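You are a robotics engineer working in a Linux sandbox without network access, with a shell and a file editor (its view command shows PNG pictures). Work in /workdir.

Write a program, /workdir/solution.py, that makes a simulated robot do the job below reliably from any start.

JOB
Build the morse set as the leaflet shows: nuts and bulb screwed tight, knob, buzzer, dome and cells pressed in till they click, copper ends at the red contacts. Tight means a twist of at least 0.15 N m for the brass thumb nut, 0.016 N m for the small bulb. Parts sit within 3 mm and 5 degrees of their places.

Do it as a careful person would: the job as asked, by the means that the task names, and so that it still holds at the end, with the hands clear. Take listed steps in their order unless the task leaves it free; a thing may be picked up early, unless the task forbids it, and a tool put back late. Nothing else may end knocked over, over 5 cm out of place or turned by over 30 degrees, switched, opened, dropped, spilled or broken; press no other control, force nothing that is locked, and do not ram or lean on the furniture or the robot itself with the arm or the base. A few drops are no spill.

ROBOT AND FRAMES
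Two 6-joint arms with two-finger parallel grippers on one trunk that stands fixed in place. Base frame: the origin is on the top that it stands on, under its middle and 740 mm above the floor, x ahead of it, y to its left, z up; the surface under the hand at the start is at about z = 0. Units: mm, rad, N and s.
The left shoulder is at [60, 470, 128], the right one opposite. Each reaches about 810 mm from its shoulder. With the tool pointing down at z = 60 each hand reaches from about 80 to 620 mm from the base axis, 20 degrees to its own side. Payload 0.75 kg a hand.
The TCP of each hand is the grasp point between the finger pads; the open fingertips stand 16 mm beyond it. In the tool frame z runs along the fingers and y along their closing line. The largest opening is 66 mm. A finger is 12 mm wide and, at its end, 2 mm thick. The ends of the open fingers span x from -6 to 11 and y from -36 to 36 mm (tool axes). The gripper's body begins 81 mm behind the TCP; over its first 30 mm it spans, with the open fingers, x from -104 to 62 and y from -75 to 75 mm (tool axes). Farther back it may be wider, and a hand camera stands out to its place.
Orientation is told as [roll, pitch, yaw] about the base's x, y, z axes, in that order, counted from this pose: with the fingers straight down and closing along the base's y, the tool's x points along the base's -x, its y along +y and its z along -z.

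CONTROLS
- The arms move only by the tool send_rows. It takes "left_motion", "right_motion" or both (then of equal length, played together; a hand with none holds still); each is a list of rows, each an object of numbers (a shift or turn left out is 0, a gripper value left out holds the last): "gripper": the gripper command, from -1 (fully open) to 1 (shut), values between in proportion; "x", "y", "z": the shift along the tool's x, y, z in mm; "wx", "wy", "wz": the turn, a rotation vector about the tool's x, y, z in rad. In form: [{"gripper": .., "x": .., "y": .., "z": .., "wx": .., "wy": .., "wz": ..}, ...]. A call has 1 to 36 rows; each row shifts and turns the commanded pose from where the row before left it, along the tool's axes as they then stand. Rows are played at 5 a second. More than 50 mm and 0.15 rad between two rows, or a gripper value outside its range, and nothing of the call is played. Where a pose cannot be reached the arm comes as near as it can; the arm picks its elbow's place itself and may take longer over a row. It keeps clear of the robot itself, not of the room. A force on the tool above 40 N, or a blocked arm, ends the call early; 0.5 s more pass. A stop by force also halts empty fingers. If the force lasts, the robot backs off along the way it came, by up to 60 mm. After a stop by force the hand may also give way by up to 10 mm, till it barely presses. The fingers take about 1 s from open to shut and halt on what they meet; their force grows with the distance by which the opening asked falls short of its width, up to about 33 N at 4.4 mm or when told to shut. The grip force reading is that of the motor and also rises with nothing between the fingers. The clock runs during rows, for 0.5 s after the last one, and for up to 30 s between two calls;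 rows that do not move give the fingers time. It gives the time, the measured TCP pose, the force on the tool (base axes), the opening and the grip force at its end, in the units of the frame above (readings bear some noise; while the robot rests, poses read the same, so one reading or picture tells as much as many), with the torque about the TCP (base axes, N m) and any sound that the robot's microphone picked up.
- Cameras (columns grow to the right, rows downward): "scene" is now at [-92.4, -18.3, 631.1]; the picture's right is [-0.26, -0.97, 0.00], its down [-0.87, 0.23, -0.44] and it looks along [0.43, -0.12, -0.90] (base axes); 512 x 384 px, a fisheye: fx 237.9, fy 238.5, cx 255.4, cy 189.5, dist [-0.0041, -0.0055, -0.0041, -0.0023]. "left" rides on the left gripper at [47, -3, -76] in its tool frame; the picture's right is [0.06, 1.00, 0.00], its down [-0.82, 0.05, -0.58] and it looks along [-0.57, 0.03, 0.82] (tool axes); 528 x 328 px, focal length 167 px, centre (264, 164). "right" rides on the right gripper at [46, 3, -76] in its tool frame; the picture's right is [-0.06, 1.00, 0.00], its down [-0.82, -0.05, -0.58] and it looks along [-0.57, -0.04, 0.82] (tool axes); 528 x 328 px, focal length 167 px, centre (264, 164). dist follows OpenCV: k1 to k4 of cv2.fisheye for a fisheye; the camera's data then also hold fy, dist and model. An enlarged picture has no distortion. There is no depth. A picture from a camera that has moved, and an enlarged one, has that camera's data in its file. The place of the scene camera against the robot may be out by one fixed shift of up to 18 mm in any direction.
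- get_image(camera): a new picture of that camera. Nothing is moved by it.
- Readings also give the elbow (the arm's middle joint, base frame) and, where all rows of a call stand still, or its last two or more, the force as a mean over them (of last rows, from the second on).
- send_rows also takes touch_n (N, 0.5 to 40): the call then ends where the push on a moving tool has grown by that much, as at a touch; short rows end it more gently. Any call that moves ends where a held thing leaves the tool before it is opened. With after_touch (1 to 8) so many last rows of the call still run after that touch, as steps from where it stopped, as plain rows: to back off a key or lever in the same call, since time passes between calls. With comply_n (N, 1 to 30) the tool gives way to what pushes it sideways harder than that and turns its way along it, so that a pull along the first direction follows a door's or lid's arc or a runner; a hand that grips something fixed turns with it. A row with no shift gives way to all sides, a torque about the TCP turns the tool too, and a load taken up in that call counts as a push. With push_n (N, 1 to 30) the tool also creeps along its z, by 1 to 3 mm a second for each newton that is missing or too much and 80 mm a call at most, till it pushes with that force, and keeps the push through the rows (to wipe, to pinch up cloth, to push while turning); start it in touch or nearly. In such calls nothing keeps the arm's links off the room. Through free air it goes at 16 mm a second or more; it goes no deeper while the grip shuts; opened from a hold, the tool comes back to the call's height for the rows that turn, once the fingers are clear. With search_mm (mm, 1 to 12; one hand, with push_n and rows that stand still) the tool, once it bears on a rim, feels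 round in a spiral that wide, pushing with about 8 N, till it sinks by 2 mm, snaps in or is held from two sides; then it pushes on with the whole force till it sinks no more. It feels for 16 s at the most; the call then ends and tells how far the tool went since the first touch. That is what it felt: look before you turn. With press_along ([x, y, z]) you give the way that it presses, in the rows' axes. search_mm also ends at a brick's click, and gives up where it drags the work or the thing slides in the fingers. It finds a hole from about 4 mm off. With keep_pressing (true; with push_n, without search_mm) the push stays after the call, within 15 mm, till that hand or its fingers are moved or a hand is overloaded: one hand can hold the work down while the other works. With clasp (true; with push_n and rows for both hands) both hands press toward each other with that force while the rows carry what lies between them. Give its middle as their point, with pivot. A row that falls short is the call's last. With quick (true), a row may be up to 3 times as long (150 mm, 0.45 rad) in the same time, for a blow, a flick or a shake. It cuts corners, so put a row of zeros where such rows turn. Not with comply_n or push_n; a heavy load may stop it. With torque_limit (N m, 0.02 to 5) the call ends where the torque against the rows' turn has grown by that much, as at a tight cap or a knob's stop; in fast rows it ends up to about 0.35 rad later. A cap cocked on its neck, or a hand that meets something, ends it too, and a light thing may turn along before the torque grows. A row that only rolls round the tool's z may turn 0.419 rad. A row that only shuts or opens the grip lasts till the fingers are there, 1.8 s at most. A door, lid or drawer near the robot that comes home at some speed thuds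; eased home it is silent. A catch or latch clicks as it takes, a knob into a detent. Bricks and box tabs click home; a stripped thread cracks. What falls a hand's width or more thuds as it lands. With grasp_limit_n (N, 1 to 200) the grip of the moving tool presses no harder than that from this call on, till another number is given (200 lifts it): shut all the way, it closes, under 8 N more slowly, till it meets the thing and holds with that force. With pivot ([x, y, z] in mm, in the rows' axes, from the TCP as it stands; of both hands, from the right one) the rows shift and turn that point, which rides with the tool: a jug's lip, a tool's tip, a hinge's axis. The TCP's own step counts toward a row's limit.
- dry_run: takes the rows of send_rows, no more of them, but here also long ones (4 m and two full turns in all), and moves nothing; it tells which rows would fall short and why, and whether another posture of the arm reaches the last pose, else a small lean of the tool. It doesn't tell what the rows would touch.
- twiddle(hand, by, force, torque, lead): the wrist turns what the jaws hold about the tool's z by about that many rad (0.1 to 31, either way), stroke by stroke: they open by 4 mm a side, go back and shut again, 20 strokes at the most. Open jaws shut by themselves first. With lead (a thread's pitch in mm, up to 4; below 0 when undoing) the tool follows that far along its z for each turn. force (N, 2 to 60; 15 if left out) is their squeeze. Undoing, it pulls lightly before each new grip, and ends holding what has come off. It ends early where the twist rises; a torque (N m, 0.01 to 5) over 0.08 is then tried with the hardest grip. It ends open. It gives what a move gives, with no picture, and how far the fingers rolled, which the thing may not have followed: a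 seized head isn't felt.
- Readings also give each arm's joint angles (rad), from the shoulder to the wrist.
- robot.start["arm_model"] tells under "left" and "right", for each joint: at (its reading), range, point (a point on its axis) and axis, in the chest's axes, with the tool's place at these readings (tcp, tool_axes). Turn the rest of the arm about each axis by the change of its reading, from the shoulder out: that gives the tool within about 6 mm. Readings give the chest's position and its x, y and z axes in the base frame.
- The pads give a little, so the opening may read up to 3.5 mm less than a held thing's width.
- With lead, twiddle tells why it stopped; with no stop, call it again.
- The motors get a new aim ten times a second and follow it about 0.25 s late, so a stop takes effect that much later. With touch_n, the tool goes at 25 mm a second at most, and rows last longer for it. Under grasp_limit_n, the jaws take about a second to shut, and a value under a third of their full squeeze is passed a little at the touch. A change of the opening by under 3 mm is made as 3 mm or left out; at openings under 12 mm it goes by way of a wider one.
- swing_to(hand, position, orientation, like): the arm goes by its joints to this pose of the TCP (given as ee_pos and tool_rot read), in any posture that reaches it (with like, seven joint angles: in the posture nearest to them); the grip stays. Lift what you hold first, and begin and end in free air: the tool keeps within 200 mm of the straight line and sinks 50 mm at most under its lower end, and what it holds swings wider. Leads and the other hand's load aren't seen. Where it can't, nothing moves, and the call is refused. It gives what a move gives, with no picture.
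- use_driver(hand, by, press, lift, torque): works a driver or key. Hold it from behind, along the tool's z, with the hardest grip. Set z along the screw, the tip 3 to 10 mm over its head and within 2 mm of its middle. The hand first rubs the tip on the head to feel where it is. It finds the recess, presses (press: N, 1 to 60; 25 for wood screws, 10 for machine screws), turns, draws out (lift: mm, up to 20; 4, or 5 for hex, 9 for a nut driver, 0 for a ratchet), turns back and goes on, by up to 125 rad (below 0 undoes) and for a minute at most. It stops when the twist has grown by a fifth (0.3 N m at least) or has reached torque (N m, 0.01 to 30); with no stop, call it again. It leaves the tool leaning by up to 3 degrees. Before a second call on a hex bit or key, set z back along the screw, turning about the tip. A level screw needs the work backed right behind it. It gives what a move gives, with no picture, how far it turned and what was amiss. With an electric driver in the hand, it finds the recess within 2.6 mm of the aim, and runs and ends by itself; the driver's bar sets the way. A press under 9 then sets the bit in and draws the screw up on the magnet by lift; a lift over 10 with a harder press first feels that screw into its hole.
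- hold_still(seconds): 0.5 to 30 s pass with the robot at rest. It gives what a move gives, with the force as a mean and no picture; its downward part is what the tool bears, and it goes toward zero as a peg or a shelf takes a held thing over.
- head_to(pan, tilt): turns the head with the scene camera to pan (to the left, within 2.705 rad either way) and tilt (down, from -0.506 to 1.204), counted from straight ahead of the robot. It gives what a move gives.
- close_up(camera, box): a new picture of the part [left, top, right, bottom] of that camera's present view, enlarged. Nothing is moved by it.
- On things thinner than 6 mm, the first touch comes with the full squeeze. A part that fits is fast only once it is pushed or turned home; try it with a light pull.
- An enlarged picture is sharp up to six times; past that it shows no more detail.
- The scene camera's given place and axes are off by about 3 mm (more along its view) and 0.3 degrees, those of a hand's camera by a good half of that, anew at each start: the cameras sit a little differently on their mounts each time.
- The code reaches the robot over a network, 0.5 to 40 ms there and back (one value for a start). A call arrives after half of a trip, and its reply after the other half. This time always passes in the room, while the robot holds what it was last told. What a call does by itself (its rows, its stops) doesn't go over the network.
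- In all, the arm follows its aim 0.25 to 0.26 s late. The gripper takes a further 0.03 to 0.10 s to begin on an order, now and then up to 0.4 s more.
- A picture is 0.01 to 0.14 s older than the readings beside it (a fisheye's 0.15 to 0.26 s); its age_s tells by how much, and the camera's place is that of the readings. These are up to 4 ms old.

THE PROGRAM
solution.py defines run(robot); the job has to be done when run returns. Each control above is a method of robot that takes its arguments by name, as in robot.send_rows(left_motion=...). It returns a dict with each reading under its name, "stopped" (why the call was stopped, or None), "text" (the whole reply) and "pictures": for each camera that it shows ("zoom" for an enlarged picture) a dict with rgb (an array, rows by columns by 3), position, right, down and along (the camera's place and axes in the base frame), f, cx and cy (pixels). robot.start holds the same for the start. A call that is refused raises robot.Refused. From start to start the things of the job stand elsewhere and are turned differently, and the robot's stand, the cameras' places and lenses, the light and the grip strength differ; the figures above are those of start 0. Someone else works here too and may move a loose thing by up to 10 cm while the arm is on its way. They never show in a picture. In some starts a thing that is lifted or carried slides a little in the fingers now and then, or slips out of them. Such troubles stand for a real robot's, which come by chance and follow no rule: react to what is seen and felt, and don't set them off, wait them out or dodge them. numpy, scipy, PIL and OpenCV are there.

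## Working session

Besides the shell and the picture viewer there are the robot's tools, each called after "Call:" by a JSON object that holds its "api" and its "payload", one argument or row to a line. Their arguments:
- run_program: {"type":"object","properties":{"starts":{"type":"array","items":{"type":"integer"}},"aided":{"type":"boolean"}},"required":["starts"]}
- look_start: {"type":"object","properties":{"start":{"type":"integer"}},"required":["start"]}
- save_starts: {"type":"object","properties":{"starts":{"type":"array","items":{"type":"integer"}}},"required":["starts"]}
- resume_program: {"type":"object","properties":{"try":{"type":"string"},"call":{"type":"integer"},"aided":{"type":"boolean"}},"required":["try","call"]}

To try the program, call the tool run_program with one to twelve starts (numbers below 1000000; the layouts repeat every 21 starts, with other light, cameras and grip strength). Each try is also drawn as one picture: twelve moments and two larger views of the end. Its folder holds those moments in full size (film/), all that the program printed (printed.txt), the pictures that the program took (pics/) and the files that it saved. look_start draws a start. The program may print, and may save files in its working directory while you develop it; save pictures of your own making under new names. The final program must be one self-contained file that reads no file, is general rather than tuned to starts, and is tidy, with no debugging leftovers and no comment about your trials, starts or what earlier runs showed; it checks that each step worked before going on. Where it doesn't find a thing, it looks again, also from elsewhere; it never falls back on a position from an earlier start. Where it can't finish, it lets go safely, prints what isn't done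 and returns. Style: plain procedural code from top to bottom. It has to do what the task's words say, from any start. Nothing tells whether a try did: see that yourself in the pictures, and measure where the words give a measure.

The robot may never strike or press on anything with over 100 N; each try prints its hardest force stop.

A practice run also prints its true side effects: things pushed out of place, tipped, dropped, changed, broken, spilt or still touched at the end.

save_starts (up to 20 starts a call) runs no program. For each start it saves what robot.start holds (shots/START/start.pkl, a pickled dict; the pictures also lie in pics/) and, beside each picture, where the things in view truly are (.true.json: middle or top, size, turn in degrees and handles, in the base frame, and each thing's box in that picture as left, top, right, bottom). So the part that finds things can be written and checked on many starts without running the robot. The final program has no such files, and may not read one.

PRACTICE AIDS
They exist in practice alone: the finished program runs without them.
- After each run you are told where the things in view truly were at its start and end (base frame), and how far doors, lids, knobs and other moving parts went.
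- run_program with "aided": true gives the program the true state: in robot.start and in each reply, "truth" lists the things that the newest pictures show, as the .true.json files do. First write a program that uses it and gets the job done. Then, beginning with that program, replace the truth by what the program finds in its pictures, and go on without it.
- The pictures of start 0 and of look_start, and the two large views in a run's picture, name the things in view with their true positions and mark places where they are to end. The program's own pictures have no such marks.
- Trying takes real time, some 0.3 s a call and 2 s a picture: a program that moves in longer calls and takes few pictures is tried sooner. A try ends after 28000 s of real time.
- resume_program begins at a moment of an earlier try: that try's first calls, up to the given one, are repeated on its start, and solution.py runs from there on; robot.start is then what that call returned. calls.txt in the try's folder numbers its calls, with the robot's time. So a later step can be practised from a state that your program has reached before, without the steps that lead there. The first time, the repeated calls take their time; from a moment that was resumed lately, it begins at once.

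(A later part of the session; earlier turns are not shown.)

```bash
cd /workdir; wc -l dev/*.py; ls runs | tail -5
```

```text
   286 dev/arm.py
    54 dev/ba.py
    46 dev/ba2.py
    27 dev/boardp.py
    20 dev/dbg.py
    93 dev/exp.py
   176 dev/find.py
   314 dev/job.py
    40 dev/kin.py
   115 dev/plan.py
    12 dev/plot.py
   150 dev/see.py
    98 dev/shapes.py
    20 dev/t1.py
    36 dev/t10.py
    49 dev/t11.py
    11 dev/t2.py
    25 dev/t3.py
    28 dev/t4.py
    16 dev/t5.py
    15 dev/t6.py
     8 dev/t7.py
    30 dev/t8.py
    22 dev/t9.py
   269 dev/vis.py
    41 dev/x0.py
  2001 total
030_start1
031_start1
032_start1
033_start1
034_start1
```

```bash
cd /workdir; cat dev/job.py
```

```text
from plan import *

# ---------------------------------------------------------------- getting ready


def survey(arms):
    """Finds the board and the loose parts anew, with both arms out of the way."""
    robot, scene = arms[0]['robot'], arms[0]['scene']
    for arm in arms:
        park(arm)
    pictures = scene_pictures(robot)
    for p in pictures: snap('scene', p)  # DEV
    if not find_board(scene, pictures):
        raise Trouble('the board is not in sight')
    find_parts(scene, pictures)


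def calibrate(arm):
    """Learns the arm's errors from views of the board with the hand turned four ways."""
    side, seen = 1 if arm['hand'] == 'left' else -1, 0
    for x, y, z, yaw in ((-40, 0, 20, 0), (-30, 10, 10, -1.4), (-40, 30, 10, 1.2), (20, 20, 2, -2.4)):
        spot = apply(board_pose(arm['scene']['place']), (x * side, y, safe_height(arm) + z))
        path = route(arm, pointing_down(spot, yaw * side), safe_height(arm))
        if path is not None:
            follow(arm, path, 66)
            if seen:
                seen += look_at_board(arm, [photograph(arm)], (0.1, 0.05)) is not None
            elif find_mount(arm):
                seen += look_at_board(arm, [photograph(arm)], (10, 2), 24) is not None
    if seen < 2:
        raise Trouble('the hand does not see the board')
    arm['calibrated'] = True


def take_over(arms, arm):
    for other in arms:
        if other is not arm:
            park(other)
    if not arm['calibrated']:
        calibrate(arm)


# ---------------------------------------------------------------- taking a part


def surroundings(scene, thing=None):
    return obstacles(scene, thing) + [(floor_at('grey', 0), np.eye(4))]


def locate(arm, thing, search):
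    """Measures where a loose part lies; tells how far that is from where it was thought to be."""
    shape, guess = SHAPES[thing['kind']], thing['pose']
    picture = photograph(arm, corners_of(shape, guess), 8 + 1.2 * search)
    spread = scatter((2 + search, 2 + search, search / 8), (0.3, 0.3, 2 + search / 6))
    T, share = look_at_part(arm, [picture], thing['kind'], guess, spread, surroundings(arm['scene'], thing), search)
    if share < 0.6:
        raise Trouble('the %s is not where it was' % thing['kind'])
    bottom = corners_of(shape, T)[:, 2].min()
    grounds = [BOARD_TOP] if on_board(arm['scene'], T) else [0, TRAY_FLOOR, STRIP_REST]
    drop = min((bottom - ground for ground in grounds), key=abs)
    T = raised(T, -drop if abs(drop) < 3.5 else 0)
    thing['pose'] = upright(T) if PARTS[thing['kind']]['alike'] <= 2 else pose(T[:3, 3], guess[:3, :3])
    return np.linalg.norm(T[:3, 3] - guess[:3, 3])


def check_grip(arm):
    name = arm['held'][0]
    if abs(arm['width'] - PARTS[kind(name)]['width']) > 3:
        arm['held'] = None
        raise Trouble('the %s is not in the fingers' % kind(name))


def measure_held(arm, pictures, around, loosely):
    """Measures how the part sits in the fingers, where it may have slid or tilted."""
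    name, held = arm['held']
    about_tips = carried(pose((-3, 0, -16)) @ held)
    fits = []
    for mm, degrees, reaches in (((0.5, 0.25, 0.3), (0.3, 0.4, 0.3), (1, 0.6, 0.5)),
                                 ((2, 0.3, 2), (0.4, 4, 0.4), (3, 2, 1, 0.6, 0.6)))[:1 + loosely]:
        spread = about_tips @ scatter(mm, degrees) @ about_tips.T
        T, share = look_at_part(arm, pictures, name, hand_pose(arm) @ held, spread, around, 0, reaches)
        fits.append((share - 0.03 * len(fits), T))
    share, T = max(fits, key=lambda fit: fit[0])
    if share < 0.5:
        raise Trouble('the %s does not sit in the fingers as it should' % kind(name))
    arm['held'] = name, inverse(hand_pose(arm)) @ T
    note('  held', arm['held'][1][:3, 3], np.degrees(Rotation.from_matrix(arm['held'][1][:3, :3] @ DOWN).as_euler('xyz')))


def grasp_part(arm, name, thing, grasp):
    part = PARTS[kind(name)]
    move(arm, (raised(thing['pose'] @ grasp, 22), 10), opening=part['open'])
    locate(arm, thing, 3)
    target = thing['pose'] @ grasp
    move(arm, (raised(target, 19), 2), (target, 2), learn=0)
    home_in(arm, target, 1.0, 1.2)
    if np.hypot(*miss(arm, target)) > 3:
        raise Trouble('the fingers do not get down around the %s' % kind(name))
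    relax(arm)
    held = inverse(hand_pose(arm)) @ thing['pose']
    set_fingers(arm, 0, grasp_limit_n=part['squeeze'])
    held[1, 3] = 0
    arm['held'] = name, held
    check_grip(arm)


def fetch(arms, name, attempt):
    """Takes a loose part of this kind. Gives the arm, the part's record, and its goal: the seat, or the relay spot."""
    scene = arms[0]['scene']
    things = [thing for thing in scene['loose'] if thing['kind'] == kind(name)]
    if not things:
        raise Trouble('no %s is in sight' % kind(name))
    thing = min(things, key=lambda t: np.linalg.norm(t['pose'][:2, 3] - scene['place'][:2]))
    for _ in range(4):
        board = board_pose(scene['place'])
        plan, direct = plan_transfer(arms, thing, board @ SEATS[name], [0], 1.1 * attempt), True
        if plan is None:
            spot = pose((*RELAY, BOARD_TOP - corners_of(SHAPES[kind(name)], np.eye(4))[:, 2].min()), SEATS[name][:3, :3])
            plan, direct = plan_transfer(arms, thing, board @ spot, (0, -0.3, 0.3, -0.55, 0.55), 1.1 * attempt), False
        if plan is None:
            raise Trouble('no hand can take the %s where it lies' % kind(name))
        arm, grasp, thing['pose'], goal = plan
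        note('PLAN', name, arm['hand'], 'direct' if direct else 'relay', np.degrees([heading(thing['pose'] @ grasp @ pose(rotation=DOWN)), heading(goal @ grasp @ pose(rotation=DOWN))]))
        take_over(arms, arm)
        travel(arm, raised(thing['pose'] @ grasp, 55), 66)
        if locate(arm, thing, 25) < 12:
            grasp_part(arm, name, thing, grasp)
            return arm, thing, inverse(board) @ goal, direct
    raise Trouble('the %s does not stay put' % kind(name))


def lift(arm, thing):
    scene, here = arm['scene'], hand_pose(arm)
    scene['loose'] = [other for other in scene['loose'] if other is not thing]
    move(arm, (raised(here, 18), 2.5), (raised(here, max(30, safe_height(arm) - here[2, 3])), 10))
    check_grip(arm)


# ---------------------------------------------------------------- fitting a part


def sight(arm, seat, loosely=False):
    """Measures the board and the held part; gives the seat's pose."""
    check_grip(arm)
    name, held = arm['held']
    shape, scene = SHAPES[kind(name)], arm['scene']
    both = np.r_[corners_of(shape, hand_pose(arm) @ held), corners_of(shape, board_pose(scene['place']) @ seat)]
    pictures = [photograph(arm), photograph(arm, both)]
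    board = track_board(arm, pictures)
    measure_held(arm, pictures, [(BOARD, board)] + with_fitted(scene, board), loosely)
    note('  off seat', gap(board @ seat, hand_pose(arm) @ arm['held'][1]) * [1, 1, 1, 57.3, 57.3, 57.3])
    return board @ seat


def holding_at(arm, T, height):
    """The hand's pose that has the held part so far above this pose."""
    return raised(T @ inverse(arm['held'][1]), height)


def put_on(arm, seat, entry, stop):
    """Lowers the held part onto its seat, from where it enters to where it stops; gives the seat's pose."""
    travel(arm, holding_at(arm, board_pose(arm['scene']['place']) @ seat, entry + 12))
    for _ in range(6):
        goal = sight(arm, seat, True)
        move(arm, (holding_at(arm, goal, entry + 5.5), 1.5))
        goal = sight(arm, seat)
        for depth in dict.fromkeys((max(entry - 6, stop), stop)):
            move(arm, (holding_at(arm, goal, max(entry + 2.5, depth)), 1.2), (holding_at(arm, goal, depth), 1.5), learn=0) if depth >= entry - 6 else move(arm, (holding_at(arm, goal, depth), 2), learn=0)
            if miss(arm, holding_at(arm, goal, depth))[1] > 3:
                break
        else:
            goal = sight(arm, seat, True)
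            off = (hand_pose(arm) @ arm['held'][1] - goal)[:3, 3]
            if np.hypot(*off[:2]) < 2 and off[2] < stop + 2.5:
                return goal
        move(arm, (holding_at(arm, goal, entry + 11), 2.5), learn=0)
    raise Trouble('the %s does not go on' % kind(arm['held'][0]))


def let_go(arm, opening):
    relax(arm)
    set_fingers(arm, opening)
    arm['held'] = None
    move(arm, (raised(hand_pose(arm), 24), 4), learn=0)


def press_home(arm, goal):
    name, target = arm['held'][0], holding_at(arm, goal, 0)
    for force in (5, 10, 16, 22, 28):
        if not arm['clicked']:
            press(arm, target, force)
    if not arm['clicked']:
        raise Trouble('the %s does not click in' % kind(name))


def stroke_range(arm):
    """How far the hand can roll from here, counterclockwise and clockwise."""
    here, limits = hand_pose(arm), []
    yaw = yaw_of(here)
    for way in (1, -1):
        for angle in way * np.arange(2.4, -1, -0.4) - yaw:
            path = [arm['joints'] + np.eye(6)[5] * angle * part for part in np.linspace(0, 1, 8)]
            if abs(path[-1][5]) < 2.9 and dry_run(arm, path):
                limits.append(yaw + angle)
                break
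    if len(limits) < 2 or limits[0] - limits[1] < 0.7:
        raise Trouble('the hand has no room to turn')
    return yaw, *limits


def look_at_fitted(arm, name, seat, height):
    """The seat's pose, and the step from it to the part, which should stand about so high above it."""
    shape, scene = SHAPES[kind(name)], arm['scene']
    above = raised(seat, height)
    pictures = [photograph(arm), photograph(arm, corners_of(shape, board_pose(scene['place']) @ above), 14)]
    board = track_board(arm, pictures, [(shape, above)])
    T, share = look_at_part(arm, pictures, name, board @ above, scatter((1.5, 1.5, 2), 1.5),
                            [(BOARD, board)] + with_fitted(scene, board))
    if share < 0.55:
        raise Trouble('the %s is not in its place' % kind(name))
    note('  fitted', gap(board @ seat, T) * [1, 1, 1, 57.3, 57.3, 57.3])
    return board @ seat, gap(board @ seat, T)


def yaw_of(T):
    return heading(T @ pose(rotation=DOWN))


def regrip(arm, name, seat, height, yaw, aside):
    """Opens, rolls back, looks, and brings the open fingers around the part again; gives its seat and its height."""
    relax(arm)
    roll(arm, yaw_of(hand_pose(arm)) - yaw, 0.4, PARTS[kind(name)]['width'] + 11)
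    goal, off = look_at_fitted(arm, name, seat, height)
    home_in(arm, pointing_down(goal[:3, 3] + THREADS[kind(name)]['tips'] * UP, yaw) @ pose((-aside, 0, -16)), 0.9, 1.3)
    return goal, off[2]


def screw_home(arm, seat, goal):
    name = arm['held'][0]
    part, thread = PARTS[kind(name)], THREADS[kind(name)]
    yaw, first, last = stroke_range(arm)
    note('strokes', yaw, first, last)
    press(arm, holding_at(arm, goal, part['stop']), 2)
    roll(arm, yaw - last, 0.2, about=goal[:3, 3])
    arm['held'], height = None, part['stop']
    for stroke in range(int(2 * thread['angle'] / (first - last)) + 2):
        goal, height = regrip(arm, name, seat, max(0, height - 0.5), first, 1)
        free = roll(arm, first - last, 0.25 if height > 2.5 else 0.13, 0, goal[:3, 3], torque_limit=0.11)
        note('  stroke', stroke, 'twist', twist(arm), free, arm['scene']['place'])
        if not free or twist(arm) > thread['seated']:
            goal, height = regrip(arm, name, seat, 0, min(first, last + 2), 3.5)
            set_fingers(arm, 0)
            if height < 2.5:
                press(arm, hand_pose(arm), thread['press'])
                for _ in range(8):
                    roll(arm, 0.08, 0.1, about=goal[:3, 3])
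                    note('    twist', twist(arm), arm['width'], arm['reading'][arm['hand'] + '_moment'])
                    if twist(arm) > thread['tight']:
                        return
    raise Trouble('the %s does not get tight' % kind(name))


THREADS = {'nut': {'tips': 6, 'angle': 36, 'seated': 0.17, 'tight': 0.26, 'press': 6},
           'bulb': {'tips': 17.5, 'angle': 20, 'seated': 0.08, 'tight': 0.08, 'press': 1}}


def fit_part(arms, name, attempt):
    scene, part = arms[0]['scene'], PARTS[kind(name)]
    for _ in range(3):
        arm, thing, seat, direct = fetch(arms, name, attempt)
        lift(arm, thing)
        arm['clicked'] = False
        if direct:
            break
        thing['pose'] = put_on(arm, seat, 0, 0)
        let_go(arm, part['open'])
        scene['loose'].append(thing)
    else:
        raise Trouble('no hand can bring the %s to its place' % kind(name))
    goal = put_on(arm, seat, part['entry'], part['stop'])
    if part['fix'] == 'press':
        press_home(arm, goal)
    if part['fix'] == 'screw':
        screw_home(arm, seat, goal)
    let_go(arm, part['open'])
    _, off = look_at_fitted(arm, name, seat, 0)
    if np.hypot(*off[:2]) > 2.5 or abs(off[2]) > 2.9 or np.abs(off[3:]).max() > 0.07:
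        raise Trouble('the %s does not sit right' % kind(name))
    scene['fitted'][name] = seat @ pose(off[:3] * (1, 1, 0))


def run(robot):
    scene = {'place': np.array([170.0, 0, -np.pi / 2]), 'leaflet': pose((400, 0, 0)), 'loose': [], 'fitted': {}}
    arms = [new_arm(robot, hand, scene) for hand in HANDS]
    survey(arms)
    for name in SEATS:
        dump(arms, name)  # DEV
        fit_part(arms, name, 0)
    for arm in arms:
        park(arm)


# DEV
def dump(arms, tag):
    import pickle
    pickle.dump([{k: v for k, v in a.items() if k not in ('robot', 'reading')} | {'calls': CALLS[0]} for a in arms], open(tag.replace(' ', '') + '.pkl', 'wb'))
    note('STEP', tag, 'call', CALLS[0], 'time', arms[0]['reading']['time'], arms[1]['reading']['time'])
def load(robot, path):
    import pickle
    arms = pickle.load(open(path, 'rb'))
    for a in arms: a['robot'] = robot; a['reading'] = {'time': 0}
    CALLS[0] = arms[0].get('calls', 88)
    return arms
# END
```

```bash
cd /workdir; cat dev/arm.py
```

```text
from shapes import *

# ---------------------------------------------------------------- the arms

HANDS = ('left', 'right')
JOINTS = [0, 1, 3, 4, 5, 6]
DOWN = np.diag([-1.0, 1.0, -1.0])
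UP = np.array([0, 0, 1.0])
# Friction: how far each joint's command must run ahead of the joint while it turns backward, and forward (rad).
LEAD = np.array([[-2, -31, -14, -3, -3, -2], [1.5, -4.5, -2, 3, 3, 2]]) / 1000
STIFFNESS = np.array([300, 300, 280, 30, 30, 8.2])  # N m for each radian that a command runs ahead

# How unsure things are at first: the joints' offsets, the step to the fingers, and the board's place.
DOUBT = np.r_[0.012, 0.012, 0.012, 0.04, 0.025, 0.02, [0.6] * 3, [0.004] * 3, 10, 10, 0.04]


class Trouble(Exception):
    """A step went wrong in a way that the step itself cannot mend."""


def read_pose(reading, hand):
    turn = Rotation.from_euler('xyz', reading[hand + '_tool_rot']).as_matrix()
    return pose(reading[hand + '_ee_pos'], turn @ DOWN)


def raised(T, height):
    return pose(height * UP) @ T


def forward(arm, joints):
    """The tool's pose at these joint angles, and its step (in its own axes) for each radian of each joint."""
    T, axes, points = np.eye(4), [], []
    turns = Rotation.from_rotvec(arm['axes'] * (joints - arm['at'])[:, None]).as_matrix()
    for axis, point, turn in zip(arm['axes'], arm['points'], turns):
        axes.append(T[:3, :3] @ axis)
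        points.append(apply(T, point))
        T = T @ pose(point - turn @ point, turn)
    T = T @ arm['tool']
    return T, np.column_stack([np.cross(axes, T[:3, 3] - np.array(points)) @ T[:3, :3], axes @ T[:3, :3]]).T


def solve_joints(arm, target, joints):
    for _ in range(40):
        T, J = forward(arm, joints)
        step = np.linalg.solve(J, gap(T, target))
        joints = joints + step / max(1, np.abs(step).max() / 0.3)
        if np.abs(step).max() < 1e-5:
            break
    return joints


def new_arm(robot, hand, scene):
    """The arm's model. Its errors are six joint offsets and a small step from the tool to the fingers."""
    start = robot.start
    model = start['arm_model'][hand]
    chest = pose(start['chest position'], np.transpose(start['chest axes']))
    arm = {'robot': robot, 'hand': hand, 'scene': scene,
           'at': np.take(model['at'], JOINTS), 'range': np.take(model['range'], JOINTS, 0),
           'points': apply(chest, np.take(model['point'], JOINTS, 0)),
           'axes': unit(np.take(model['axis'], JOINTS, 0) @ chest[:3, :3].T),
           'tool': chest @ pose(model['tcp'], Rotation.from_matrix(np.transpose(model['tool_axes'])).as_matrix()),
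           'errors': np.zeros(12), 'doubt': np.diag(DOUBT ** 2), 'calibrated': False, 'lead': LEAD.copy(),
           'held': None, 'clicked': False}
    arm['lens'] = start['pictures'][hand]
    arm['read mount'] = arm['mount'] = inverse(arm['tool']) @ camera_pose(arm['lens'])
    take_reading(arm, start)
    after_stop(arm)
    return arm


def take_reading(arm, reading):
    hand = arm['hand']
    arm['joints'] = solve_joints(arm, read_pose(reading, hand), np.take(reading[hand + '_joint angles'], JOINTS))
    arm['width'], arm['force'] = reading[hand + '_width'], np.array(reading[hand + '_wrist_force'])
    arm['reading'] = reading


def hand_pose(arm, joints=None, errors=None):
    """Where the fingers truly are."""
    joints = arm['joints'] if joints is None else joints
    errors = arm['errors'] if errors is None else errors
    return nudged(forward(arm, joints + errors[:6])[0], errors[6:12])


def joints_for(arm, target, near=None):
    """The joint readings that put the fingers at the target, with the elbow up."""
    if near is None:
        bearings = [np.arctan2(*(T[:3, 3] - arm['points'][0])[1::-1]) for T in (arm['tool'], target)]
        near = np.array([arm['at'][0] + arm['axes'][0, 2] * (bearings[1] - bearings[0]), 0.3, 1.4, 0, 1.4, 0])
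        T, J = forward(arm, near)
        near[5] = gap(T, target)[5] * J[5, 5]
    joints = solve_joints(arm, target @ inverse(nudged(np.eye(4), arm['errors'][6:])), near) - arm['errors'][:6]
    joints[5] = (joints[5] + np.pi) % (2 * np.pi) - np.pi
    return joints


def within_reach(arm, target, joints, margin=0.0):
    """Whether these joint angles are allowed and do put the fingers at the target."""
    return (np.abs(gap(hand_pose(arm, joints), target)).max() < 0.05 and joints[2] > 0.1 + 4 * margin
            and (joints > arm['range'][:, 0] + margin).all() and (joints < arm['range'][:, 1] - margin).all())


def command(arm, control, **arguments):
    reading = getattr(arm['robot'], control)(**arguments)
    take_reading(arm, reading)
    heard = reading['text'].partition('heard:')[2].partition('\n')[0]
    arm['clicked'] |= 'snap' in heard or 'click' in heard
    trace(arm, control, arguments, reading)
    return reading


def settle_aim(arm):
    """Makes the commanded pose known, and such that the arm rests without pushing; False if that is refused."""
    aim = arm['joints'] + arm['lead'].mean(0)
    T = forward(arm, aim)[0]
    position, turn = T[:3, 3].round(1), Rotation.from_matrix(T[:3, :3] @ DOWN).as_euler('xyz').round(3)
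    try:
        command(arm, 'swing_to', hand=arm['hand'], position=position.tolist(), orientation=turn.tolist(),
                like=np.insert(aim, 2, 0).tolist())
    except arm['robot'].Refused as refusal:
        note('REFUSED', refusal)
        return False
    arm['aim'], arm['sent'] = aim, pose(position, Rotation.from_euler('xyz', turn).as_matrix() @ DOWN)
    return True


def after_stop(arm):
    if not settle_aim(arm):
        arm['aim'], arm['sent'] = arm['joints'], forward(arm, arm['joints'])[0]


def as_row(step):
    return dict(zip(('x', 'y', 'z', 'wx', 'wy', 'wz'), np.asarray(step).tolist()))


def jaws(opening):
    return {'gripper': float(np.clip(1 - opening / 33, -1, 1))}


def send(arm, rows, **options):
    """Plays the rows. Only a stop on torque is expected; it makes the answer False."""
    for first in range(0, len(rows), 36):
        reading = command(arm, 'send_rows', **{arm['hand'] + '_motion': rows[first:first + 36]}, **options)
        if reading['stopped'] or 'out of reach' in reading['text']:
            after_stop(arm)
            if 'torque' in str(reading['stopped']) and 'torque_limit' in options:
                return False
            raise Trouble(reading['stopped'] or 'the arm could not get there')
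    return True


def play(arm, aims, opening=None):
    """Sends the commanded joint angles through these values, one row for each."""
    rows, sent = [], arm['sent']
    for joints in aims:
        target = forward(arm, joints)[0]
        way = gap(sent, target)
        for left in range(int(max(np.linalg.norm(way[:3]) / 45, np.linalg.norm(way[3:]) / 0.14)) + 1, 0, -1):
            way = gap(sent, target) / left
            way = np.r_[way[:3].round(1), way[3:].round(3)]
            rows.append(as_row(way))
            sent = nudged(sent, way)
    if opening is not None:
        rows[0].update(jaws(opening))
    arm['aim'], arm['sent'] = aims[-1], sent
    send(arm, rows)


def joint_path(arm, start, target, stride):
    """Joint angles along a straight line to the target, stride mm apart but closer at both ends."""
    goal = joints_for(arm, target)
    if not within_reach(arm, target, goal):
        raise Trouble('that is out of reach')
    origin = hand_pose(arm, start)[:3, 3]
    length = max(np.linalg.norm(target[:3, 3] - origin), 250 * np.abs(goal - start)[3:].max())
    count = int(length / stride) + 1
    speeds = np.minimum(1, (np.minimum(np.arange(count + 6), np.arange(count + 6)[::-1]) + 1) ** 1.5 * 2.5 / stride)
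    if stride <= 2.5:
        speeds = np.ones(count)
    path = []
    for part in np.cumsum(speeds) / speeds.sum():
        between = start + part * (goal - start)
        T = hand_pose(arm, between)
        T[:3, 3] = origin + part * (target[:3, 3] - origin)
        path.append(joints_for(arm, T, between))
    return path


def follow(arm, path, opening=None, learn=0.25):
    """Takes the joints along the path, each commanded as far ahead as its friction needs; learns how far that is."""
    middle, half = arm['lead'].mean(0), np.diff(arm['lead'], axis=0)[0] / 2
    path = np.array([arm['joints'], *path])
    side = np.clip((arm['aim'] - path[0] - middle) / half, -1, 1)
    aims, run = [], np.zeros(6)
    for joints, step in zip(path, [*np.diff(path, axis=0), np.zeros(6)]):
        side = np.clip(side + step / 0.0012, -1, 1)
        run = np.clip(run + step, -0.005, 0.005)
        aims.append(joints + middle + side * half)
    play(arm, aims + [aims[-1], path[-1] + middle], opening)
    for j in np.flatnonzero(run * side > 0.003):
        arm['lead'][:, j] += learn * (path[-1, j] - arm['joints'][j]) * np.array((0.7, 1) if side[j] > 0 else (1, 0.7))
    arm['lead'] = np.clip(arm['lead'], LEAD - 0.015, LEAD + 0.015)
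    arm['lead'][1] = np.maximum(arm['lead'][1], arm['lead'][0] + 0.002)


def path_through(arm, start, legs):
    """Joint angles along straight legs, each a pose of the fingers and the length of a row."""
    path = [start]
    for target, stride in legs:
        path += joint_path(arm, path[-1], target, stride)
    return path[1:]


def move(arm, *legs, **options):
    follow(arm, path_through(arm, arm['joints'], legs), **options)


def miss(arm, target):
    """How far the hand is beside the target, and how far above it."""
    error = hand_pose(arm)[:3, 3] - target[:3, 3]
    note('  error', error)
    return np.hypot(*error[:2]), error[2]


def home_in(arm, target, across, upright, tries=3):
    """Corrects the hand's place until it is so near the target (mm), or the tries are used up."""
    for _ in range(tries):
        beside, above = miss(arm, target)
        if beside < across and abs(above) < upright:
            break
        move(arm, (target, 1.5), learn=0)


def press(arm, target, force):
    """Presses straight down at the target with about this force, without tilting the hand."""
    joints = joints_for(arm, target, arm['joints'])
    T, J = forward(arm, joints)
    torques = J[:3].T @ (T[:3, :3].T @ UP) * -force / 1000
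    side = np.clip(3 * torques / np.abs(torques).max(), -1, 1)
    aim = joints + arm['lead'].mean(0) + side * np.diff(arm['lead'], axis=0)[0] / 2 + torques / STIFFNESS
    play(arm, [arm['aim'] + (aim - arm['aim']) * part for part in (0.25, 0.5, 0.75, 1, 1)])


def relax(arm):
    play(arm, [arm['joints'] + arm['lead'].mean(0)] * 2)


def set_fingers(arm, opening, **options):
    send(arm, [jaws(opening), {'x': 0}, {'x': 0}], **options)


def roll(arm, angle, rate, opening=None, about=None, **options):
    """Sets the fingers, then rolls the hand clockwise, about its own axis or a point; False if it stopped on torque."""
    count = int(abs(angle) / rate) + 1
    step, pivot = round(angle / count, 3), np.zeros(3)
    if about is not None:
        pivot[:2] = apply(inverse(hand_pose(arm)), about)[:2].round(1)
        options['pivot'] = pivot.tolist()
    arm['sent'] = arm['sent'] @ pose(pivot, (0, 0, step * count)) @ pose(-pivot)
    arm['aim'] = solve_joints(arm, arm['sent'], arm['aim'] - np.eye(6)[5] * angle)
    fingers = [] if opening is None else [jaws(opening)]
    return send(arm, fingers + [{'wz': step}] * count, **options)


def twist(arm):
    """The clockwise torque of the last joint's motor (N m)."""
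    return STIFFNESS[5] * (arm['joints'] - arm['aim'])[5]


def pointing_down(position, yaw=0.0, pitch=0.0):
    """A hand's pose, turned by yaw about the vertical and then by pitch about its closing line."""
    return pose(position, Rotation.from_euler('ZY', (yaw, pitch)).as_matrix() @ DOWN)


# DEV
LOG = []
def note(*a):
    if not LOG: LOG.append(open('log.txt', 'w'))
    print(*[np.round(x, 2).tolist() if isinstance(x, np.ndarray) else round(x, 3) if isinstance(x, float) else x for x in a], file=LOG[0], flush=True)
CALLS = [0]
def trace(arm, control, arguments, reading):
    CALLS[0] += 1
    keys = [l for l in reading['text'].split('\n') if not l.startswith(('time', 'left_', 'right_', 'chest', 'head', 'left joints', 'right joints'))]
    n = len(arguments.get(arm['hand'] + '_motion', []))
    note('   #%d' % CALLS[0], arm['hand'][0], control, n, {k: v for k, v in arguments.items() if 'motion' not in k and k not in ('hand', 'like', 'position', 'orientation')} or '', 't', reading['time'], hand_pose(arm)[:3, 3], 'w', arm['width'], 'F', arm['force'], *keys)
# END
```

```bash
cd /workdir; cat dev/shapes.py dev/see.py
```

```text
from vis import *

# ---------------------------------------------------------------- the kit (mm; the board's x runs right, y ahead)

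BOARD_TOP, TRAY_FLOOR, STRIP_REST = 18.0, 4.0, 16.0
STUDS = [(-95, -55), (-40, -55)]
POST, RING, SOCKET = (85, -55), (28, 40), (92, 40)
HOLDERS = [(-92, 35), (-34, 35)]


def board_shape():
    top = BOARD_TOP
    shape = [box('wood', (-124.2, 124.2), (-84.15, 84.15), (0, top - 0.5), trust=0.3),
             box('wood', (-123.2, 123.2), (-83.2, 83.2), (1, top), trust=0),
             lathe('brass', [(4.86, top), (4.86, 26.8), (4.06, 27.6)], POST, 20),
             lathe('white', [(18.9, top), (18.9, 24.05)], RING), disc('any', 15.32, 24.05, RING),
             lathe('white', [(19.87, top), (19.87, 21.8)], SOCKET),
             lathe('brass', [(11.55, 21.8), (11.55, 30.3)], SOCKET, creases=True), disc('any', 5.08, 30.3, SOCKET)]
    shape += [lathe('brass', [(2.87, top), (2.87, 36.85), (2.07, 37.65)], stud, 20) for stud in STUDS]
    for x, y in HOLDERS:
        floor, paint = 21.25, (21.25, 21.35)
        shape += [box('dark', (x - 16.3, x + 16.3), (y - 28.75, y + 28.75), (top, floor), trust=0.5),
                  box('white', (x - 8.57, x + 8.57), (y + 11.35, y + 15.55), paint),
                  box('white', (x - 2.1, x + 2.1), (y + 4.88, y + 22.02), paint),
                  box('white', (x - 7.37, x + 7.37), (y - 14.65, y - 10.9), paint)]
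        for side, end in ((-1, 'dark'), (1, 'red')):
            shape += [box('dark', (x + side * 13.65, x + side * 16.38), (y - 28.65, y + 28.65), (floor, 28.4), trust=0.5),
                      box(end, (x - 12.6, x + 12.6), (y + side * 25.9, y + side * 28.8), (floor, 38.8), trust=0.5)]
    for material, path in [('dark', [(-98, 6), (-113, -8), (-116, -30), (-112, -47)]),
                           ('dark', [(-63.9, 62), (-62.2, 9)]),
                           ('red', [(-9, 73.9), (24, 72.2)]), ('red', [(29, 72), (88, 73.9)]),
                           ('red', [(28, 60), (27.9, 69)]), ('red', [(92, 61), (91.9, 70)]),
                           ('green', [(43.5, 29.4), (58, 12), (60, -30), (81.5, -51.5)]),
                           ('green', [(75.4, 29), (66, 12), (61, -6.1)])]:
        shape += wire(material, path, top + 0.78, 0.72)
    return shape


def finger_shape(opening):
    """Both fingers in the tool's frame: the wedges that are fitted, and their roots, which only hide things."""
    wedge = [(x, y, 16) for x in (-1.1, 8.9) for y in (-0.08, 1.4)] + [(x, y, -24) for x in (-15.6, 17) for y in (4, 18.8)]
    root = [(x, y, z) for x, z, inner, outer in [(-17, -24, 4, 19), (18, -24, 4, 19), (-29, -52, 6, 27), (25, -36, 5, 26),
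                                                 (32, -48, 5, 25), (32, -58, 5, 25), (20, -74, 6, 25), (-20, -74, 6, 25)]
            for y in (inner, outer)]
    return [solid(material, (np.array(corners) + (0, opening / 2, 0)) * (1, side, 1), trust=trust)
            for side in (-1, 1) for material, corners, trust in (('dark', wedge, 1), ('any', root, 0))]


def lying(material, profile, **options):
    """A turned solid about the x axis; the profile lists (radius, x)."""
    return solid(material, [(x, r * np.cos(a), r * np.sin(a)) for r, x in profile for a in np.arange(40) * np.pi / 20],
                 **options)


BARE_BOARD = board_shape()
BOARD = BARE_BOARD + [box('table', (-135, 135), (-95, 95), (-1, 0), trust=0)]
GRIPPER_BODY = [box('any', (-104, 62), (-75, 75), (-130, -81), trust=0)]
ROBOT_FEET = [((60, 470), 105), ((60, -470), 105), ((0, 0), 45)]
LEAFLET = [solid('any', [(x, y, z) for x, z in ((0, 0), (134, 265), (193, 0)) for y in (-210, 210)], trust=0)]
LEAFLET_FOOT = [box('grey', (0, 24), (-210, 210), (0, 1)), box('table', (-14, 0), (-210, 210), (0, 1))]
SHAPES = {
    'spacer': [box('dark', (-42.35, 42.35), (-10.95, 10.95), (0, 11.9), creases=True)]
              + [disc('black', 3.65, 11.9, (x, 0), sides=24) for x in (-27.5, 27.5)],
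    'strip': [box('brass', (-104.8, 104.8), (-9.7, 9.7), (0.3, 1)),
              lathe('brass', [(2.7, 1), (2.7, 9.4), (2.1, 10)], (90, 0), 20, creases=True)]
             + [disc('any', 3.68, 1, (x, 0), sides=24, trust=3) for x in (-90, -35)],
    'nut': [lathe('brass', [(12.25, 4.5), (12.22, 14.5)], creases=True), disc('black', 2.95, 14.5, sides=24),
            lathe('brass', [(5.5, 0), (5.5, 4.5)], sides=12, trust=0)],
    'knob': [lathe('dark', [(9.85, 0), (9.85, 8)]), lathe('dark', [(12.6, 8), (14.85, 11.8), (14.85, 19.6), (13.5, 21.4)])],
    'buzzer': [lathe('dark', [(14.92, 0), (14.92, 18.5), (13.75, 19.6)]), disc('white', 11.03, 19.6),
               disc('dark', 9.4, 19.63), disc('brass', 3.2, 19.66, sides=20)],
    'bulb': [lathe('white', [(6.5, 14), (6.5, 26.3), (5.9, 27.5), (3, 30)], sides=24),
             lathe('grey', [(4.7, 0), (4.7, 14)], sides=24, trust=0)],
    'dome': [lathe('red', [(14.66, 0), (14.66, 28.3), (13.6, 32.3), (10.9, 35.2), (6, 37.5), (2, 38)])],
    'cell': [lying('blue', [(12.2, -25), (12.88, -24.3), (12.88, 10.1)]),
             lying('copper', [(12.88, 10.1), (12.88, 21.75), (12.2, 22.45)]),
             lying('grey', [(3.3, 22.45), (3.3, 24.6)], trust=0.3)]}


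# Where each part belongs on the board, in the leaflet's order.
SEATS = {'spacer': pose((-67.5, -55, BOARD_TOP)), 'strip': pose((-5, -55, 30)),
         'nut 1': pose((*STUDS[0], 31)), 'nut 2': pose((*STUDS[1], 31)), 'knob': pose((*POST, 31)),
         'buzzer': pose((*RING, BOARD_TOP)), 'bulb': pose((*SOCKET, 21.8)), 'dome': pose((*SOCKET, 21.8)),
         'cell 1': pose((*HOLDERS[0], 34.1), (0, 0, np.pi / 2)), 'cell 2': pose((*HOLDERS[1], 34.1), (0, 0, np.pi / 2))}

# rest: its height in the tray; alike: in how many turns it looks the same; turn step: of the search for it (degrees);
# tips, along: where the fingertips take it; aside: from the hand's roll axis; open, width, squeeze: the fingers;
# entry, stop: how far above its seat it first meets the board, and where it comes to bear; fix: what makes it fast.
COLUMNS = ('rest', 'alike', 'turn step', 'tips', 'along', 'aside', 'open', 'width', 'squeeze', 'entry', 'stop', 'fix')
PARTS = {sort: dict(zip(COLUMNS, values)) for sort, values in {
    'spacer': (4, 2, 10, 3, 0, 3.5, 44, 20.8, 200, 19.7, 0, None),
    'strip': (16, 1, 3, -7, -6, 3.5, 40, 18.9, 200, 7.7, 0, None),
    'nut': (4, 12, 360, 6.5, 0, 1.5, 40, 24.1, 200, 6.7, 5.5, 'screw'),
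    'knob': (4, 12, 360, 12.5, 0, 3, 46, 28.5, 200, 9, 2, 'press'),
    'buzzer': (4, 12, 360, 9, 0, 3, 46, 28.5, 200, 6, 1.5, 'press'),
    'bulb': (4, 12, 360, 18, 0, 1.5, 30, 12.2, 13, 8.5, 5.5, 'screw'),
    'dome': (4, 12, 360, 18, 0, 3, 46, 28.2, 200, 30, 2, 'press'),
    'cell': (17, 1, 15, -3, 0, 2.5, 42, 24.5, 200, 17.6, 2, 'press')}.items()}
from arm import *

# ---------------------------------------------------------------- looking with a hand's camera


def scatter(mm, degrees):
    """The covariance of a pose that is unsure by so much along and about its axes."""
    return np.diag(np.r_[np.broadcast_to(mm, 3), np.radians(np.broadcast_to(degrees, 3))] ** 2)


def camera_at(arm):
    return hand_pose(arm) @ arm['mount']


def photograph(arm, points=None, margin=8):
    """A picture from the hand: the whole view, or the part of it that holds these points."""
    if points is None:
        picture = arm['robot'].get_image(camera=arm['hand'])['pictures'][arm['hand']]
    else:
        lens = arm['lens']
        size = np.array(lens['rgb'].shape[1::-1])
        pixels = np.clip(project(lens, apply(inverse(camera_at(arm)), points)), 0, size)
        half = size / 2 * np.clip(((np.ptp(pixels, axis=0) + 2 * margin) / size).max(), 0.22, 0.9)
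        middle = np.clip((pixels.min(0) + pixels.max(0)) / 2, half, size - half)
        window = np.r_[middle - half, middle + half].round().astype(int).tolist()
        picture = arm['robot'].close_up(camera=arm['hand'], box=window)['pictures']['zoom']
    CALLS[0] += 1  # DEV
    arm['joints'] = solve_joints(arm, camera_pose(picture) @ inverse(arm['read mount']), arm['joints'])
    return picture


def corners_of(shape, T):
    return apply(T, np.concatenate([s['corners'] for s in shape]))


def hand_bodies(arm, with_part=True):
    """The fingers and what they hold, as the camera sees them."""
    to_camera = inverse(arm['mount'])
    if arm['held'] is None:
        return [(finger_shape(arm['width']), to_camera)]
    name, T = arm['held']
    return [(finger_shape(arm['width'] + 1), to_camera)] + [(SHAPES[kind(name)], to_camera @ T)] * with_part


def kind(name):
    return name.split()[0]


def find_mount(arm):
    """Finds where the camera sits, from the open fingers in its picture."""
    fingers, guess = finger_shape(arm['width']), inverse(arm['read mount'])
    pictures = [photograph(arm), photograph(arm, apply(hand_pose(arm), [(0, -45, 16), (0, 45, 16), (0, 0, -10)]))]
    fits = [fit_shape(pictures, fingers, guess, scatter(3, 0.15), start=nudged(guess, np.r_[shift, 0, 0, 0]))
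            for shift in [(0, 0, 0), (3, 0, -2), (-3, 0, 2), (2, 0, 3), (-2, 0, -3)]]
    T, share, _ = max(fits, key=lambda fit: fit[1])
    note('mount', gap(guess, T), [round(f[1], 2) for f in fits])
    snap('mount', pictures[1], [(fingers, T)])
    if share > 0.8:
        arm['mount'] = inverse(T)
    return share > 0.8


def board_pose(place):
    return pose((place[0], place[1], 0), (0, 0, place[2]))


def with_fitted(scene, T):
    """The parts that are on the board so far, when the board has this pose."""
    return [(SHAPES[kind(name)], T @ seat) for name, seat in scene['fitted'].items()]


def look_at_board(arm, pictures, drift, search=0, also=()):
    """The board's pose as these pictures show it, or None.

    The arm's errors and the board's place (x, y, turn) are estimated together, as in a Kalman filter;
    drift is how far the board may have gone since the last look (mm, degrees)."""
    scene = arm['scene']
    state = np.r_[arm['errors'], scene['place']]

    def expected(x):
        return inverse(hand_pose(arm, errors=x[:12]) @ arm['mount']) @ board_pose(x[12:])

    guess = expected(state)
    slopes = np.column_stack([gap(guess, expected(state + 1e-5 * step)) / 1e-5 for step in np.eye(15)])
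    doubt = arm['doubt'] + np.diag(np.r_[np.zeros(12), drift[0], drift[0], np.radians(drift[1])] ** 2)
    to_board = carried(arm['mount'] @ guess)
    spread = slopes @ doubt @ slopes.T + to_board @ scatter(0.3, 0.15) @ to_board.T

    def hiding(T):
        return hand_bodies(arm) + with_fitted(scene, T) + [(shape, T @ seat) for shape, seat in also]

    T = guess
    if search:
        turns = [pose(rotation=guess[:3, 2] * angle) @ guess for angle in (-0.09, -0.045, 0, 0.045, 0.09)]
        T = max((slide_shape(pictures[0], BOARD, turn, search, hiding(turn)) for turn in turns), key=lambda s: s[1])[0]
        T = fit_shape(pictures[:1], BOARD, guess, spread, hiding(T), (6, 5, 4, 3, 2), T)[0]
    T, share, information = fit_shape(pictures, BOARD, guess, spread, hiding(T), (4, 2.5, 1.5, 0.8, 0.8), T)
    note('board', share, gap(guess, T) * [1, 1, 1, 57.3, 57.3, 57.3], 'sd', np.sqrt(np.diag(np.linalg.inv(information + np.linalg.inv(spread)))) * [1, 1, 1, 57.3, 57.3, 57.3])
    snap('board', pictures[0], [(BOARD, T)], hiding(T))
    if share < 0.7:
        return None
    gain = doubt @ slopes.T @ np.linalg.inv(spread)
    state = state + gain @ gap(guess, T)
    arm['doubt'] = doubt - gain @ (spread - np.linalg.inv(np.linalg.inv(spread) + information)) @ gain.T
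    arm['errors'], scene['place'] = state[:12], state[12:]
    note('  errors', np.degrees(state[:6]), state[6:9], np.degrees(state[9:12]), state[12:14], np.degrees(state[14]))
    return camera_at(arm) @ T


def track_board(arm, pictures, also=()):
    for drift, search in (((1.0, 0.4), 0), ((10, 3), 24)):
        board = look_at_board(arm, pictures, drift, search, also)
        if board is not None:
            return board
    raise Trouble('the board is not where it was')


def floor_at(material, height):
    return [box(material, (-1000, 1000), (-1000, 1000), (height - 1, height), trust=0)]


def look_at_part(arm, pictures, name, expected, spread, around=(), search=0, reaches=(3, 2, 1, 0.6, 0.6)):
    """A part's pose and the share of its outline that these pictures show; around lists what else is there."""
    to_camera = inverse(camera_at(arm))
    shape, guess = SHAPES[kind(name)], to_camera @ expected
    others = hand_bodies(arm, False) + [(body, to_camera @ T) for body, T in around]
    T = guess
    if search:
        pixels = search * pictures[0]['f'] / np.linalg.norm(guess[:3, 3])
        T = slide_shape(pictures[0], shape, guess, pixels, others, max(1.5, pixels / 16))[0]
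    T, share, information = fit_shape(pictures, shape, guess, spread, others, reaches, T)
    note(name, share, gap(guess, T) * [1, 1, 1, 57.3, 57.3, 57.3], 'sd', np.sqrt(np.diag(np.linalg.inv(information + np.linalg.inv(spread)))) * [1, 1, 1, 57.3, 57.3, 57.3])
    snap(name, pictures[-1], [(shape, T)], others)
    return camera_at(arm) @ T, share


# DEV
SNAPS = [0]
def snap(tag, picture, bodies=(), others=()):
    import os
    os.makedirs('snap', exist_ok=True)
    im = cv2.resize(picture['rgb'], None, fx=1.5, fy=1.5, interpolation=cv2.INTER_CUBIC)
    for i, (sh, T) in enumerate(bodies):
        for p in outline(picture, sh, T, [b for j, b in enumerate(bodies) if j != i] + list(others))['pixels']:
            x, y = (p * 1.5).astype(int); im[y, x] = [(0, 255, 255), (255, 0, 255), (0, 255, 0)][i % 3]
    SNAPS[0] += 1
    cv2.putText(im, '%d %s' % (SNAPS[0], tag), (4, 16), 0, 0.55, (255, 255, 0), 1)
    cv2.imwrite('snap/%03d.jpg' % SNAPS[0], im[..., ::-1], [cv2.IMWRITE_JPEG_QUALITY, 93, cv2.IMWRITE_JPEG_SAMPLING_FACTOR, cv2.IMWRITE_JPEG_SAMPLING_FACTOR_444])
    note('      snap', SNAPS[0], tag)
# END
```

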